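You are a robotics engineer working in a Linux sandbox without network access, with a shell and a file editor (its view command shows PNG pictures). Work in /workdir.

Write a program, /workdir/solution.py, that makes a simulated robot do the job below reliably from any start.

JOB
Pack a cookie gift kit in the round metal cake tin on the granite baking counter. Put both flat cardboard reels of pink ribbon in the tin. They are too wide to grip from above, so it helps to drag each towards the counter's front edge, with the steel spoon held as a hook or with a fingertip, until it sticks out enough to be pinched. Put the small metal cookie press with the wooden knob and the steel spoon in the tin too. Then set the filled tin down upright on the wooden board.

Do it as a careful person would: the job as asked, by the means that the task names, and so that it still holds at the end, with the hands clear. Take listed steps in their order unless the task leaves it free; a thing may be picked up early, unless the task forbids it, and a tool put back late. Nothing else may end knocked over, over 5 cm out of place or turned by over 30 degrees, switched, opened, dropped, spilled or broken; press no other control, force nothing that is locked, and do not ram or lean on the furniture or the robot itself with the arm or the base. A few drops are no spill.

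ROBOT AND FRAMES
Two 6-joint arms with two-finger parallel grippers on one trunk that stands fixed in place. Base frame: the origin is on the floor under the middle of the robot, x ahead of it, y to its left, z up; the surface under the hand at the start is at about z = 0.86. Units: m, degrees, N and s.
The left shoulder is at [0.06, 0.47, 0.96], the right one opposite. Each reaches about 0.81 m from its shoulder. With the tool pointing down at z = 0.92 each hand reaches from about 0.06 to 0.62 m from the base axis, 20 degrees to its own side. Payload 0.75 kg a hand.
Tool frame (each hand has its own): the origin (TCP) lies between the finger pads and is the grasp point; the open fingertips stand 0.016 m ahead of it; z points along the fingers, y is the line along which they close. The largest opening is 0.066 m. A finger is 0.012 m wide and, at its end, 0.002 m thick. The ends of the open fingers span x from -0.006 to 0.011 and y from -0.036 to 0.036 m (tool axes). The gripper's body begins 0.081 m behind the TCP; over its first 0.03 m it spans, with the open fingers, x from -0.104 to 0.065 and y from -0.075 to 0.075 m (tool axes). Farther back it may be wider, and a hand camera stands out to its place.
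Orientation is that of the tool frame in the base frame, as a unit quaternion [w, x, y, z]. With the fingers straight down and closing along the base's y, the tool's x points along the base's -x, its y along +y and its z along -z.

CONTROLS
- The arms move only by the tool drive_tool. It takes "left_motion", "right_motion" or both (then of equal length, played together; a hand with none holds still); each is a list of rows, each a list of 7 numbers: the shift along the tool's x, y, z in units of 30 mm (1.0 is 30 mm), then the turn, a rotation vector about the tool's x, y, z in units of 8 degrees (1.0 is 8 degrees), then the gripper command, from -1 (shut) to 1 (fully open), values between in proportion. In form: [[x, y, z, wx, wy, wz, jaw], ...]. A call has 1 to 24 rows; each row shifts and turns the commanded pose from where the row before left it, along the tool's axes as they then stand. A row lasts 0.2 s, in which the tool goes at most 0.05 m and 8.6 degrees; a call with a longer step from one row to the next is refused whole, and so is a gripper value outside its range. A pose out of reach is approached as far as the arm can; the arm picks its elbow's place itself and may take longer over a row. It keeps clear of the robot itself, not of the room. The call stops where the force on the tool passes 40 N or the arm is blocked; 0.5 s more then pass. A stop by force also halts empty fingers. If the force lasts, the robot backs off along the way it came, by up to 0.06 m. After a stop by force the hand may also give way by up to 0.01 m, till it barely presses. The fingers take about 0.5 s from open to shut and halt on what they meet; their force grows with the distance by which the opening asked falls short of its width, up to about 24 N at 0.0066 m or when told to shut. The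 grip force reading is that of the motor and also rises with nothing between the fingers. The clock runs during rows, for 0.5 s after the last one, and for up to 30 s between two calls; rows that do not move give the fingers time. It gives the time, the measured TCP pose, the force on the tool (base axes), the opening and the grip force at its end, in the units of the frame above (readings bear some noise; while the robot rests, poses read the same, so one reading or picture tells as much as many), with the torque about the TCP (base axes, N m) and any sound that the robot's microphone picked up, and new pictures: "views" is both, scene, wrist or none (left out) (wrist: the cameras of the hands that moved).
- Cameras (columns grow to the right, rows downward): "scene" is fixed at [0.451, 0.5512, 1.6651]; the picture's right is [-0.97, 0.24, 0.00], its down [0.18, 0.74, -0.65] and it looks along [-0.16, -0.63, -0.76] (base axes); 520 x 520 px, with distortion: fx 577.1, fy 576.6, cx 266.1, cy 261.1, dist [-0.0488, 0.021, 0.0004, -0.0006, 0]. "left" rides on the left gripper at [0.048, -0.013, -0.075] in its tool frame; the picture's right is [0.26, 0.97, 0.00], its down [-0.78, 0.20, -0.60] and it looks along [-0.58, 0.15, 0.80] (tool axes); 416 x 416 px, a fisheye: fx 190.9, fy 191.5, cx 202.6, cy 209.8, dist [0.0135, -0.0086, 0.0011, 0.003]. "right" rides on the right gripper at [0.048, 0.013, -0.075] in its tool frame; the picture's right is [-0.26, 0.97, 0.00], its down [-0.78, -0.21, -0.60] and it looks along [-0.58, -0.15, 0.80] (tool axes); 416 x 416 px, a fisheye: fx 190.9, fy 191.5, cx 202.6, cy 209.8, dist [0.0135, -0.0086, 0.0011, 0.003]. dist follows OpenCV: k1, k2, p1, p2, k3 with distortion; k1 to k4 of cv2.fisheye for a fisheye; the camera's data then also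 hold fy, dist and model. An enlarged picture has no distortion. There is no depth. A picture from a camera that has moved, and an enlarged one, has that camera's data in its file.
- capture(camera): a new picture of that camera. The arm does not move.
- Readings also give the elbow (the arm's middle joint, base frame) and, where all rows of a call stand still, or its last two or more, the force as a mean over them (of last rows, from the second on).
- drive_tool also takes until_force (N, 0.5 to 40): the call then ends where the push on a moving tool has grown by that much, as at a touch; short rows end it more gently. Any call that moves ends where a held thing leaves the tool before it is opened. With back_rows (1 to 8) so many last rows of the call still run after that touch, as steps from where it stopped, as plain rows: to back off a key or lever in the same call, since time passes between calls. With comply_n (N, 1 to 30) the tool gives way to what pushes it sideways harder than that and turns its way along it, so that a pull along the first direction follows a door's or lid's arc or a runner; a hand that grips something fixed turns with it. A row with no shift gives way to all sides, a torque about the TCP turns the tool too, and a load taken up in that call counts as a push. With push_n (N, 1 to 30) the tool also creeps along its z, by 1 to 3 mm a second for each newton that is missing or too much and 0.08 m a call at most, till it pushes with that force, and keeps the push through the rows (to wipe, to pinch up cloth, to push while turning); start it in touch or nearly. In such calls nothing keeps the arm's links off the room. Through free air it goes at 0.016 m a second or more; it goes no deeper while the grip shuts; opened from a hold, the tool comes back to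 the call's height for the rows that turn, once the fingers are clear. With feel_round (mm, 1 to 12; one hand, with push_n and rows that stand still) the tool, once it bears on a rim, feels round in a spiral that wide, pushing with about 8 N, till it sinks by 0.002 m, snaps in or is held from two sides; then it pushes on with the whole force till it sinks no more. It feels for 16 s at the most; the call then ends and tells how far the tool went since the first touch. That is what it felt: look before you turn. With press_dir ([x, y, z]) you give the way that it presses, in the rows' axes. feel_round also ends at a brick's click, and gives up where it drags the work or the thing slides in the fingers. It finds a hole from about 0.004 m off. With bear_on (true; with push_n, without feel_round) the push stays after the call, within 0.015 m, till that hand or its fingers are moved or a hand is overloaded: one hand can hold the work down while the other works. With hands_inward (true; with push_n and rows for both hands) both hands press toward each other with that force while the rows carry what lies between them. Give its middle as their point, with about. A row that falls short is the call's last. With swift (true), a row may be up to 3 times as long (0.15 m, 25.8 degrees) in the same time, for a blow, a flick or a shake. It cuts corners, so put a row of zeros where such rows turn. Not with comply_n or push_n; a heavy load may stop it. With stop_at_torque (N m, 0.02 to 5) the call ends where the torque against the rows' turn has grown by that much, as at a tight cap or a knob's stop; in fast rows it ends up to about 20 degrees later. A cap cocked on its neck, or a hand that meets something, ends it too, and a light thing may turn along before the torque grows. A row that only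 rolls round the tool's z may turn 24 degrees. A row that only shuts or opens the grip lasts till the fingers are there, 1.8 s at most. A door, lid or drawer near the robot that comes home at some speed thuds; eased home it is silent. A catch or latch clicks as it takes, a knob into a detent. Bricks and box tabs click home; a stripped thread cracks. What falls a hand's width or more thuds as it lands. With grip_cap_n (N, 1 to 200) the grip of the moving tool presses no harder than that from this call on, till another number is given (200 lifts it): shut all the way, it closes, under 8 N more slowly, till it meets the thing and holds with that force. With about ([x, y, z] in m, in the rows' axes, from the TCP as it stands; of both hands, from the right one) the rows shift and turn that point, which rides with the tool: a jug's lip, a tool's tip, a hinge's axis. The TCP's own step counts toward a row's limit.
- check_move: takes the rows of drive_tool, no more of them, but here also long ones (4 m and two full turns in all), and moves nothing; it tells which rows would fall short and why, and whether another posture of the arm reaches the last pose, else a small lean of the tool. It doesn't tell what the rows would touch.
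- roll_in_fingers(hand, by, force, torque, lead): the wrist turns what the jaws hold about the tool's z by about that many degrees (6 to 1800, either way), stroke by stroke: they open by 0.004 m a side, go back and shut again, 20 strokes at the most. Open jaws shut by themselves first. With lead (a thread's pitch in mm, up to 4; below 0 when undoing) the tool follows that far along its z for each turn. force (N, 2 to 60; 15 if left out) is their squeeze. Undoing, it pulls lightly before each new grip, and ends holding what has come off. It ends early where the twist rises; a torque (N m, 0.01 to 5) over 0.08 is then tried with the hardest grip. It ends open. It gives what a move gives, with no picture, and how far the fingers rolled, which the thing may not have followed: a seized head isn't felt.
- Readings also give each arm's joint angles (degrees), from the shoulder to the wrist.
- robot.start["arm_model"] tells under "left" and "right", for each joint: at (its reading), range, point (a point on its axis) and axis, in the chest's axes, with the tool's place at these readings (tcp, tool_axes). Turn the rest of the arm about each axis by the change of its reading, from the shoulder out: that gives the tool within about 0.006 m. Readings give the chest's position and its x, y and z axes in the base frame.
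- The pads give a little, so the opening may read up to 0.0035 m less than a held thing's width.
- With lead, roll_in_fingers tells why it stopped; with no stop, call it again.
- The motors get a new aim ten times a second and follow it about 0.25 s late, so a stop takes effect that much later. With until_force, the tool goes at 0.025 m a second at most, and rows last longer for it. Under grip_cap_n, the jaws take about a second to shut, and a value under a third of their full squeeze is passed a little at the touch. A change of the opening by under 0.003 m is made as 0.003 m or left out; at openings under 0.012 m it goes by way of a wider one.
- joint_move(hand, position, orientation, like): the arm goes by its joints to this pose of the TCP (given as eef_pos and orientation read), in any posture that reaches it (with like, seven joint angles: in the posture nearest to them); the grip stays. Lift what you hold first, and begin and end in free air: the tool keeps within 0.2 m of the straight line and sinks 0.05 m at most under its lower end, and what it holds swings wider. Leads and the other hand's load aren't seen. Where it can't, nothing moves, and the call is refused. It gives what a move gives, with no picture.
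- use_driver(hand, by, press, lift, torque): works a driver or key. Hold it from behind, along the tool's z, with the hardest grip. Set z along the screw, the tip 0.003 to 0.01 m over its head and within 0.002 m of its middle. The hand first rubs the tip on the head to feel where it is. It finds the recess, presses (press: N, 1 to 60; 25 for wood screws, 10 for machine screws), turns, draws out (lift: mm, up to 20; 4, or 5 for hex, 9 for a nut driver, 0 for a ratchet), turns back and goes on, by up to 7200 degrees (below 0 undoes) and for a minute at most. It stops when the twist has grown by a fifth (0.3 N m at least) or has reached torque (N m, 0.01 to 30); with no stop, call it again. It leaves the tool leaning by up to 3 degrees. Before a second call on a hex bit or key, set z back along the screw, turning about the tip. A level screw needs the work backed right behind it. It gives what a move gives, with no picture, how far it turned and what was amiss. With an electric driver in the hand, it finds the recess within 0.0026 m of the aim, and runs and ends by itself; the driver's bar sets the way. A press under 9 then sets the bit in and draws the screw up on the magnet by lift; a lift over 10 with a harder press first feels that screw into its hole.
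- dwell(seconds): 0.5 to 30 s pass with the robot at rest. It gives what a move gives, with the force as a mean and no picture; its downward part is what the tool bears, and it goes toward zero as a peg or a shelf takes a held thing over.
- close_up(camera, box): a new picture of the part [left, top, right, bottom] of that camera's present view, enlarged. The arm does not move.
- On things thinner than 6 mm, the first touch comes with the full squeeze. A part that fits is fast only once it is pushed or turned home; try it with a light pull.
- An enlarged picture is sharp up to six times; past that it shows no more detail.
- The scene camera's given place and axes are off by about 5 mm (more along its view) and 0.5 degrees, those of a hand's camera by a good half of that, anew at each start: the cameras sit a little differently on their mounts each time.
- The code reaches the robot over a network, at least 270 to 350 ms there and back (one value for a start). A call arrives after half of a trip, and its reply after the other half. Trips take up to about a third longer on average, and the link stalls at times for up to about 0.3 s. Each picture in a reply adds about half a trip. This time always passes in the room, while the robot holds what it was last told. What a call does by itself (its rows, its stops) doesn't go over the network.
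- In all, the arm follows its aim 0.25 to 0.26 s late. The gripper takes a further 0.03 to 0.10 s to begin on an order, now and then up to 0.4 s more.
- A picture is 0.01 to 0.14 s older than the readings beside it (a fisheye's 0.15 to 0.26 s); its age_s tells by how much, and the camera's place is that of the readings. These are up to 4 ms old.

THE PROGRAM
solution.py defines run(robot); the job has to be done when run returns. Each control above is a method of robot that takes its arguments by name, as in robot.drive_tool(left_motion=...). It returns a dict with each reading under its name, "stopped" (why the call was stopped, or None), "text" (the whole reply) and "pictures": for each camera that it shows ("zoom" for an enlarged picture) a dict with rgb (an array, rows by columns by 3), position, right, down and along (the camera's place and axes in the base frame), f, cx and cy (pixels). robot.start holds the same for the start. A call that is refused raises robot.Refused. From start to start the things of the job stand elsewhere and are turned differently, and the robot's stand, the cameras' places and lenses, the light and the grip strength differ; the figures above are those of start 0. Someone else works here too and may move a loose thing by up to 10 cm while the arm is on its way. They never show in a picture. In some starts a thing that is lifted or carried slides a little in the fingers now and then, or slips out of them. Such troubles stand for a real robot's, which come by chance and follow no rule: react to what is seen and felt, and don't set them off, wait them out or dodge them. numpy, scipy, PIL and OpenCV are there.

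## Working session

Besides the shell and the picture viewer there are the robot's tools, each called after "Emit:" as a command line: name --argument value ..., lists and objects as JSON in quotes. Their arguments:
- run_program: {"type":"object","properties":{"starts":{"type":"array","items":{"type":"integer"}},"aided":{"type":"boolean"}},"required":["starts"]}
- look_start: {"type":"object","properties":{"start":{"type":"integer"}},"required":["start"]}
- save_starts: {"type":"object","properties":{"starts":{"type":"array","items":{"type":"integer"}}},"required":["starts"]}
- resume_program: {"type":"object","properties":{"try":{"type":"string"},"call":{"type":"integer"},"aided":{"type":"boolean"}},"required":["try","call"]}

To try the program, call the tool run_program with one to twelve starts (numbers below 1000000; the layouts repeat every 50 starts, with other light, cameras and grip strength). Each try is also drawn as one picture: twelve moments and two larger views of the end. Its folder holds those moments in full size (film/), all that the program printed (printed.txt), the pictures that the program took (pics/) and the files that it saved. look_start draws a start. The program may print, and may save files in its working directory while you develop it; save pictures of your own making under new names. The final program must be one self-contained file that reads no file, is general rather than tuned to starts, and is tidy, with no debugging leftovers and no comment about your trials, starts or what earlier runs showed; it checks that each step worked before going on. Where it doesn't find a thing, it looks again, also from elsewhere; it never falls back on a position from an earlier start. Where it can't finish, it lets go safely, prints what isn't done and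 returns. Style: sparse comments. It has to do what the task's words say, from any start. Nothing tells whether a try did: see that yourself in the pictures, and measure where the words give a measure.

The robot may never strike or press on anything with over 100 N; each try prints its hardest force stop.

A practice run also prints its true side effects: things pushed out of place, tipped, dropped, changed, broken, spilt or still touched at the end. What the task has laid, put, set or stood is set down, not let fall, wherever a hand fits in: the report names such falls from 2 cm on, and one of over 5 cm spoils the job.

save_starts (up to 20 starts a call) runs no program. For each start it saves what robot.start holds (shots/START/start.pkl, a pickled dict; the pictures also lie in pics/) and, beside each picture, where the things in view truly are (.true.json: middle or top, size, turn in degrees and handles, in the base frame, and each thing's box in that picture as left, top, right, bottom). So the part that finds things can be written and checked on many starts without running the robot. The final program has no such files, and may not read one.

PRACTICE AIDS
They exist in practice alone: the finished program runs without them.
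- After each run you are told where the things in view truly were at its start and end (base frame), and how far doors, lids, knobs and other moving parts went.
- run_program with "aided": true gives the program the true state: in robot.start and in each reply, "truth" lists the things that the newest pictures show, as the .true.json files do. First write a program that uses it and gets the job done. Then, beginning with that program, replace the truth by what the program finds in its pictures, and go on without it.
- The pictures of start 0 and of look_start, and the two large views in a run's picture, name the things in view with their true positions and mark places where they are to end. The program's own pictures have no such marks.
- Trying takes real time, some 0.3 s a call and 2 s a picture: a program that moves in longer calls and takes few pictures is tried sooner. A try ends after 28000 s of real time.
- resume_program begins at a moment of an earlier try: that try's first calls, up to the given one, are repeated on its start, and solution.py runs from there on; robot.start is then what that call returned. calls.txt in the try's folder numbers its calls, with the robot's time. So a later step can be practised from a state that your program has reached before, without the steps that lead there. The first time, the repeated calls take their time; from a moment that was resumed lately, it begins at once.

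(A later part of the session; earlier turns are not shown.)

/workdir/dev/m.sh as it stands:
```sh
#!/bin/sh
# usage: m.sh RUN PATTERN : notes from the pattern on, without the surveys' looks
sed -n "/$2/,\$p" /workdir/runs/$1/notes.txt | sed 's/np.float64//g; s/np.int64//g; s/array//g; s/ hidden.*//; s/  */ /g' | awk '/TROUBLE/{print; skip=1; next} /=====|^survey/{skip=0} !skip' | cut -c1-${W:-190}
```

Emit:
run_program --starts '[7,8,12,13,14,15]' --aided true

```text
start 7: the program ran to its end; ended at 508 s after 253 calls; force stops 0; side effects: none; picture: runs/014_start7/film.png
truly, at the start (base frame, m): ribbon reel middle [0.255, -0.072, 0.871], turned -78.0 degrees; round cake tin middle [0.44, -0.162, 0.89], turned -166.0 degrees; ribbon reel middle [0.273, -0.185, 0.871], turned 161.0 degrees; star cookie press middle [0.393, 0.02, 0.88], turned 90.0 degrees; table spoon middle [0.291, 0.11, 0.863], turned -87.0 degrees; wooden spice board middle [0.45, 0.16, 0.866], turned -180.0 degrees; dish of apricot glaze middle [0.37, -0.37, 0.873], turned 90.0 degrees; stand mixer bowl middle [0.49, 0.33, 0.954], turned -90.0 degrees; stand mixer tilt head middle [0.548, 0.35, 1.15], turned to -0.0 degrees (shut 0.0, open 55.0); kitchen scale tare button middle [0.604, -0.025, 0.879], slid to -0.0 (shut 0.0, open 0.002); plain layer gateau middle [0.65, -0.33, 0.978], turned 90.0 degrees; icing turntable plate middle [0.65, -0.33, 0.946], turned to 0.0 degrees (shut 0.0, open 360.0); baking counter second drawer middle [0.408, -0.26, 0.716], slid to 0.0 (shut 0.0, open 0.38); pastry brush middle [0.37, -0.5, 0.866], turned 180.0 degrees; stand mixer speed dial middle [0.64, 0.294, 1.01], turned to 0.0 degrees (shut 0.0, open 120.0); icing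 turntable middle [0.65, -0.33, 0.9], turned -90.0 degrees
truly, at the end (base frame, m): ribbon reel middle [0.397, 0.167, 0.886], turned -26.0 degrees; round cake tin middle [0.432, 0.146, 0.902], turned -135.0 degrees; ribbon reel middle [0.475, 0.153, 0.886], turned -137.0 degrees; star cookie press middle [0.44, 0.098, 0.895], turned -14.0 degrees; table spoon middle [0.416, 0.112, 0.922], turned 105.0 degrees; wooden spice board middle [0.45, 0.16, 0.866], turned 180.0 degrees; dish of apricot glaze middle [0.37, -0.37, 0.873], turned 90.0 degrees; pastry brush middle [0.37, -0.5, 0.866], turned 180.0 degrees; stand mixer bowl middle [0.49, 0.33, 0.954], turned -90.0 degrees; stand mixer whisk middle [0.49, 0.35, 0.947], turned to 0.0 degrees (shut 0.0, open 360.0)
truly, parts that move: stand mixer tilt head turns from 0 (shut) to 55 (open) degrees: -0 at the start, -0 to -0 on the way, -0 at the end; kitchen scale tare button slides from 0 (shut) to 2 (open) mm: -0 at the start, -0 to -0 on the way, -0 at the end; icing turntable plate turns from 0 (shut) to 360 (open) degrees: 0 at the start, 0 to 0 on the way, 0 at the end; baking counter second drawer slides from 0 (shut) to 380 (open) mm: 0 at the start, 0 to 0 on the way, 0 at the end; stand mixer speed dial turns from 0 (shut) to 120 (open) degrees: 0 at the start, 0 to 0 on the way, 0 at the end; stand mixer whisk turns from 0 (shut) to 360 (open) degrees: 0 at the start, 0 to 0 on the way, 0 at the end; baking counter first drawer slides from 0 (shut) to 380 (open) mm: 0 at the start, 0 to 0 on the way, 0 at the end; tart shell iron lid turns from 0 (shut) to 100 (open) degrees: -0 at the start, -0 to -0 on the way, -0 at the end
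the spoon is not in the fingers
the spoon does not show in the tin
the tin is not to be seen
Done.

start 8: the program ran to its end; ended at 454 s after 222 calls; force stops 0; side effects: none; picture: runs/014_start8/film.png
truly, at the start (base frame, m): ribbon reel middle [0.326, -0.135, 0.871], turned 40.0 degrees; round cake tin middle [0.48, -0.18, 0.89], turned 90.0 degrees; ribbon reel middle [0.262, -0.323, 0.871], turned 4.0 degrees; star cookie press middle [0.393, -0.03, 0.88], turned 90.0 degrees; table spoon middle [0.243, 0.098, 0.863], turned -84.0 degrees; wooden spice board middle [0.45, 0.11, 0.866], turned -180.0 degrees; dish of apricot glaze middle [0.37, -0.42, 0.873], turned 90.0 degrees; stand mixer bowl middle [0.49, 0.28, 0.954], turned -90.0 degrees; stand mixer whisk middle [0.49, 0.3, 0.947], turned to 0.0 degrees (shut 0.0, open 360.0); stand mixer tilt head middle [0.548, 0.3, 1.15], turned to -0.0 degrees (shut 0.0, open 55.0); plain layer gateau middle [0.65, -0.38, 0.978], turned 90.0 degrees; pastry brush middle [0.37, -0.55, 0.866], turned 180.0 degrees; icing turntable plate middle [0.65, -0.38, 0.946], turned to 0.0 degrees (shut 0.0, open 360.0); baking counter second drawer middle [0.408, -0.31, 0.716], slid to 0.0 (shut 0.0, open 0.38); kitchen scale tare button middle [0.604, -0.075, 0.879], slid to -0.0 (shut 0.0, open 0.002); icing turntable middle [0.65, -0.38, 0.9], turned -90.0 degrees
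truly, at the end (base frame, m): ribbon reel middle [0.397, 0.133, 0.886], turned 110.0 degrees; round cake tin middle [0.422, 0.097, 0.902], turned 121.0 degrees; ribbon reel middle [0.46, 0.097, 0.886], turned 48.0 degrees; star cookie press middle [0.402, 0.061, 0.895], turned 107.0 degrees; table spoon middle [0.435, 0.074, 0.921], turned 120.0 degrees; wooden spice board middle [0.45, 0.11, 0.866], turned 180.0 degrees; dish of apricot glaze middle [0.37, -0.42, 0.873], turned 90.0 degrees; stand mixer whisk middle [0.49, 0.3, 0.947], turned to 0.0 degrees (shut 0.0, open 360.0); stand mixer bowl middle [0.49, 0.28, 0.954], turned -90.0 degrees; stand mixer tilt head middle [0.548, 0.3, 1.15], turned to -0.0 degrees (shut 0.0, open 55.0)
truly, parts that move: stand mixer whisk turns from 0 (shut) to 360 (open) degrees: 0 at the start, 0 to 0 on the way, 0 at the end; stand mixer tilt head turns from 0 (shut) to 55 (open) degrees: -0 at the start, -0 to -0 on the way, -0 at the end; icing turntable plate turns from 0 (shut) to 360 (open) degrees: 0 at the start, 0 to 0 on the way, 0 at the end; baking counter second drawer slides from 0 (shut) to 380 (open) mm: 0 at the start, 0 to 0 on the way, 0 at the end; kitchen scale tare button slides from 0 (shut) to 2 (open) mm: -0 at the start, -0 to -0 on the way, -0 at the end; stand mixer speed dial turns from 0 (shut) to 120 (open) degrees: 0 at the start, 0 to 0 on the way, 0 at the end; baking counter first drawer slides from 0 (shut) to 380 (open) mm: 0 at the start, 0 to 0 on the way, 0 at the end
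Done.

start 12: the program ran to its end; ended at 420 s after 205 calls; force stops 0; side effects: none; picture: runs/014_start12/film.png
truly, at the start (base frame, m): ribbon reel middle [0.266, -0.091, 0.871], turned 139.0 degrees; round cake tin middle [0.471, -0.173, 0.89], turned -87.0 degrees; ribbon reel middle [0.263, -0.209, 0.871], turned -85.0 degrees; star cookie press middle [0.393, -0.03, 0.88], turned 90.0 degrees; table spoon middle [0.3, 0.02, 0.863], turned 180.0 degrees; wooden spice board middle [0.45, 0.11, 0.866], turned -180.0 degrees; dish of apricot glaze middle [0.37, -0.42, 0.873], turned 90.0 degrees; stand mixer bowl middle [0.49, 0.28, 0.954], turned -90.0 degrees; stand mixer tilt head middle [0.548, 0.3, 1.15], turned to -0.0 degrees (shut 0.0, open 55.0); plain layer gateau middle [0.65, -0.38, 0.978], turned 90.0 degrees; icing turntable plate middle [0.65, -0.38, 0.946], turned to 0.0 degrees (shut 0.0, open 360.0); pastry brush middle [0.37, -0.55, 0.866], turned 180.0 degrees; baking counter second drawer middle [0.408, -0.31, 0.716], slid to 0.0 (shut 0.0, open 0.38); icing turntable middle [0.65, -0.38, 0.9], turned -90.0 degrees; stand mixer speed dial middle [0.64, 0.244, 1.01], turned to 0.0 degrees (shut 0.0, open 120.0); stand mixer middle [0.538, 0.3, 0.977], turned -90.0 degrees
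truly, at the end (base frame, m): ribbon reel middle [0.385, 0.126, 0.886], turned -114.0 degrees; round cake tin middle [0.421, 0.097, 0.902], turned -24.0 degrees; ribbon reel middle [0.462, 0.111, 0.886], turned 0.0 degrees; star cookie press middle [0.413, 0.058, 0.895], turned 127.0 degrees; table spoon middle [0.442, 0.087, 0.92], turned 155.0 degrees; wooden spice board middle [0.45, 0.11, 0.866], turned -180.0 degrees; dish of apricot glaze middle [0.37, -0.42, 0.873], turned 90.0 degrees; stand mixer whisk middle [0.49, 0.3, 0.947], turned to 0.0 degrees (shut 0.0, open 360.0); stand mixer bowl middle [0.49, 0.28, 0.954], turned -90.0 degrees; pastry brush middle [0.37, -0.55, 0.866], turned 180.0 degrees; stand mixer tilt head middle [0.548, 0.3, 1.15], turned to -0.0 degrees (shut 0.0, open 55.0)
truly, parts that move: stand mixer tilt head turns from 0 (shut) to 55 (open) degrees: -0 at the start, -0 to -0 on the way, -0 at the end; icing turntable plate turns from 0 (shut) to 360 (open) degrees: 0 at the start, 0 to 0 on the way, 0 at the end; baking counter second drawer slides from 0 (shut) to 380 (open) mm: 0 at the start, 0 to 0 on the way, 0 at the end; stand mixer speed dial turns from 0 (shut) to 120 (open) degrees: 0 at the start, 0 to 0 on the way, 0 at the end; baking counter first drawer slides from 0 (shut) to 380 (open) mm: 0 at the start, 0 to 0 on the way, 0 at the end; stand mixer whisk turns from 0 (shut) to 360 (open) degrees: 0 at the start, 0 to 0 on the way, 0 at the end; kitchen scale tare button slides from 0 (shut) to 2 (open) mm: -0 at the start, -0 to -0 on the way, -0 at the end
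Done.

start 13: the program ran to its end; ended at 710 s after 311 calls; force stops 0; side effects: none; picture: runs/014_start13/film.png
truly, at the start (base frame, m): ribbon reel middle [0.254, -0.074, 0.871], turned -84.0 degrees; round cake tin middle [0.464, -0.13, 0.89], turned -1.0 degrees; ribbon reel middle [0.264, -0.186, 0.871], turned 139.0 degrees; star cookie press middle [0.393, 0.02, 0.88], turned 90.0 degrees; table spoon middle [0.254, 0.148, 0.863], turned 86.0 degrees; wooden spice board middle [0.45, 0.16, 0.866], turned -180.0 degrees; dish of apricot glaze middle [0.37, -0.37, 0.873], turned 90.0 degrees; stand mixer bowl middle [0.49, 0.33, 0.954], turned -90.0 degrees; stand mixer whisk middle [0.49, 0.35, 0.947], turned to 0.0 degrees (shut 0.0, open 360.0); stand mixer tilt head middle [0.548, 0.35, 1.15], turned to -0.0 degrees (shut 0.0, open 55.0); plain layer gateau middle [0.65, -0.33, 0.978], turned 90.0 degrees; kitchen scale tare button middle [0.604, -0.025, 0.879], slid to -0.0 (shut 0.0, open 0.002); icing turntable plate middle [0.65, -0.33, 0.946], turned to 0.0 degrees (shut 0.0, open 360.0); stand mixer speed dial middle [0.64, 0.294, 1.01], turned to 0.0 degrees (shut 0.0, open 120.0); pastry brush middle [0.37, -0.5, 0.866], turned 180.0 degrees; stand mixer middle [0.538, 0.35, 0.977], turned -90.0 degrees
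truly, at the end (base frame, m): ribbon reel middle [0.496, -0.049, 0.874], turned -67.0 degrees; round cake tin middle [0.454, -0.029, 0.89], turned -6.0 degrees; ribbon reel middle [0.46, 0.015, 0.874], turned -180.0 degrees; star cookie press middle [0.422, -0.061, 0.883], turned -66.0 degrees; table spoon middle [0.481, -0.07, 0.912], turned 112.0 degrees; wooden spice board middle [0.45, 0.16, 0.866], turned -180.0 degrees; dish of apricot glaze middle [0.37, -0.37, 0.873], turned 90.0 degrees; pastry brush middle [0.37, -0.5, 0.866], turned 180.0 degrees; stand mixer whisk middle [0.49, 0.35, 0.947], turned to 0.0 degrees (shut 0.0, open 360.0); stand mixer bowl middle [0.49, 0.33, 0.954], turned -90.0 degrees
truly, parts that move: stand mixer whisk turns from 0 (shut) to 360 (open) degrees: 0 at the start, 0 to 0 on the way, 0 at the end; stand mixer tilt head turns from 0 (shut) to 55 (open) degrees: -0 at the start, -0 to -0 on the way, -0 at the end; kitchen scale tare button slides from 0 (shut) to 2 (open) mm: -0 at the start, -0 to -0 on the way, -0 at the end; icing turntable plate turns from 0 (shut) to 360 (open) degrees: 0 at the start, 0 to 0 on the way, 0 at the end; stand mixer speed dial turns from 0 (shut) to 120 (open) degrees: 0 at the start, 0 to 0 on the way, 0 at the end; baking counter first drawer slides from 0 (shut) to 380 (open) mm: 0 at the start, 0 to 0 on the way, 0 at the end; baking counter second drawer slides from 0 (shut) to 380 (open) mm: 0 at the start, 0 to 0 on the way, 0 at the end; tart shell iron lid turns from 0 (shut) to 100 (open) degrees: -0 at the start, -0 to -0 on the way, -0 at the end
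the spoon is not in the fingers
the spoon is out of reach
the spoon is out of reach
the spoon is out of reach
the spoon is out of reach
Not done: the spoon in the tin; the tin on the board

start 14: the program ran to its end; ended at 587 s after 273 calls; force stops 9, the hardest at 40 N; side effects: none; picture: runs/014_start14/film.png
truly, at the start (base frame, m): ribbon reel middle [0.303, -0.014, 0.871], turned 3.0 degrees; round cake tin middle [0.48, -0.13, 0.89], turned 90.0 degrees; ribbon reel middle [0.312, -0.154, 0.871], turned 29.0 degrees; star cookie press middle [0.383, 0.008, 0.88], turned 0.0 degrees; table spoon middle [0.3, 0.07, 0.863], turned 180.0 degrees; wooden spice board middle [0.45, 0.16, 0.866], turned -180.0 degrees; dish of apricot glaze middle [0.37, -0.37, 0.873], turned 90.0 degrees; stand mixer bowl middle [0.49, 0.33, 0.954], turned -90.0 degrees; stand mixer whisk middle [0.49, 0.35, 0.947], turned to 0.0 degrees (shut 0.0, open 360.0); stand mixer tilt head middle [0.548, 0.35, 1.15], turned to -0.0 degrees (shut 0.0, open 55.0); kitchen scale tare button middle [0.604, -0.025, 0.879], slid to -0.0 (shut 0.0, open 0.002); stand mixer speed dial middle [0.64, 0.294, 1.01], turned to 0.0 degrees (shut 0.0, open 120.0); stand mixer middle [0.538, 0.35, 0.977], turned -90.0 degrees; baking counter second drawer middle [0.408, -0.26, 0.716], slid to 0.0 (shut 0.0, open 0.38); baking counter first drawer middle [0.408, 0.28, 0.716], slid to 0.0 (shut 0.0, open 0.38)
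truly, at the end (base frame, m): ribbon reel middle [0.362, -0.061, 0.874], turned 26.0 degrees; round cake tin middle [0.331, -0.029, 0.89], turned 89.0 degrees; ribbon reel middle [0.354, 0.009, 0.874], turned 70.0 degrees; star cookie press middle [0.292, -0.035, 0.883], turned 123.0 degrees; table spoon middle [0.309, -0.007, 0.909], turned -43.0 degrees; wooden spice board middle [0.45, 0.16, 0.866], turned -180.0 degrees; dish of apricot glaze middle [0.37, -0.37, 0.873], turned 90.0 degrees; pastry brush middle [0.37, -0.5, 0.866], turned 180.0 degrees; stand mixer whisk middle [0.49, 0.35, 0.947], turned to 0.0 degrees (shut 0.0, open 360.0); stand mixer bowl middle [0.49, 0.33, 0.954], turned -90.0 degrees
truly, parts that move: stand mixer whisk turns from 0 (shut) to 360 (open) degrees: 0 at the start, 0 to 0 on the way, 0 at the end; stand mixer tilt head turns from 0 (shut) to 55 (open) degrees: -0 at the start, -0 to -0 on the way, -0 at the end; kitchen scale tare button slides from 0 (shut) to 2 (open) mm: -0 at the start, -0 to -0 on the way, -0 at the end; stand mixer speed dial turns from 0 (shut) to 120 (open) degrees: 0 at the start, 0 to 0 on the way, 0 at the end; baking counter second drawer slides from 0 (shut) to 380 (open) mm: 0 at the start, 0 to 0 on the way, 0 at the end; baking counter first drawer slides from 0 (shut) to 380 (open) mm: 0 at the start, 0 to 0 on the way, 0 at the end; icing turntable plate turns from 0 (shut) to 360 (open) degrees: 0 at the start, 0 to 0 on the way, 0 at the end; tart shell iron lid turns from 0 (shut) to 100 (open) degrees: -0 at the start, -0 to -0 on the way, -0 at the end
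the spoon is not in the fingers
the spoon is not in the fingers
the left arm stopped: stopped in row 4 (left hand): the force on the tool passed its limit at 40 N (the readings are from after the stop); the commanded pose is now the measured one
the left arm stopped: stopped in row 5 (left hand): the force on the tool passed its limit at 40 N (the readings are from after the stop); the commanded pose is now the measured one
the left arm stopped: stopped in row 4 (left hand): the force on the tool passed its limit at 40 N (the readings are from after the stop); the commanded pose is now the measured one
Not done: the tin on the board

start 15: the program ran to its end; ended at 477 s after 234 calls; force stops 1, the hardest at 40 N; side effects: none; picture: runs/014_start15/film.png
truly, at the start (base frame, m): ribbon reel middle [0.377, -0.138, 0.871], turned -5.0 degrees; round cake tin middle [0.52, -0.19, 0.89], turned -176.0 degrees; ribbon reel middle [0.317, -0.302, 0.871], turned -154.0 degrees; star cookie press middle [0.49, -0.051, 0.88], turned -175.0 degrees; table spoon middle [0.332, 0.029, 0.863], turned -81.0 degrees; wooden spice board middle [0.5, 0.11, 0.866], turned -180.0 degrees; dish of apricot glaze middle [0.42, -0.42, 0.873], turned 90.0 degrees; stand mixer bowl middle [0.54, 0.28, 0.954], turned -90.0 degrees; stand mixer whisk middle [0.54, 0.3, 0.947], turned to 0.0 degrees (shut 0.0, open 360.0); stand mixer tilt head middle [0.598, 0.3, 1.15], turned to -0.0 degrees (shut 0.0, open 55.0); pastry brush middle [0.42, -0.55, 0.866], turned 180.0 degrees; plain layer gateau middle [0.7, -0.38, 0.978], turned 90.0 degrees; kitchen scale tare button middle [0.654, -0.075, 0.879], slid to -0.0 (shut 0.0, open 0.002)
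truly, at the end (base frame, m): ribbon reel middle [0.51, 0.103, 0.886], turned 39.0 degrees; round cake tin middle [0.473, 0.096, 0.902], turned -151.0 degrees; ribbon reel middle [0.439, 0.12, 0.886], turned -117.0 degrees; star cookie press middle [0.47, 0.053, 0.895], turned 142.0 degrees; table spoon middle [0.494, 0.068, 0.922], turned 136.0 degrees; wooden spice board middle [0.5, 0.11, 0.866], turned 180.0 degrees; dish of apricot glaze middle [0.42, -0.42, 0.873], turned 90.0 degrees
truly, parts that move: stand mixer whisk turns from 0 (shut) to 360 (open) degrees: 0 at the start, 0 to 0 on the way, 0 at the end; stand mixer tilt head turns from 0 (shut) to 55 (open) degrees: -0 at the start, -0 to -0 on the way, -0 at the end; kitchen scale tare button slides from 0 (shut) to 2 (open) mm: -0 at the start, -0 to -0 on the way, -0 at the end; stand mixer speed dial turns from 0 (shut) to 120 (open) degrees: 0 at the start, 0 to 0 on the way, 0 at the end; baking counter first drawer slides from 0 (shut) to 380 (open) mm: 0 at the start, 0 to 0 on the way, 0 at the end; icing turntable plate turns from 0 (shut) to 360 (open) degrees: 0 at the start, 0 to 0 on the way, 0 at the end; baking counter second drawer slides from 0 (shut) to 380 (open) mm: 0 at the start, 0 to 0 on the way, 0 at the end
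the reel has moved
the board does not show under the tin
Done.
```

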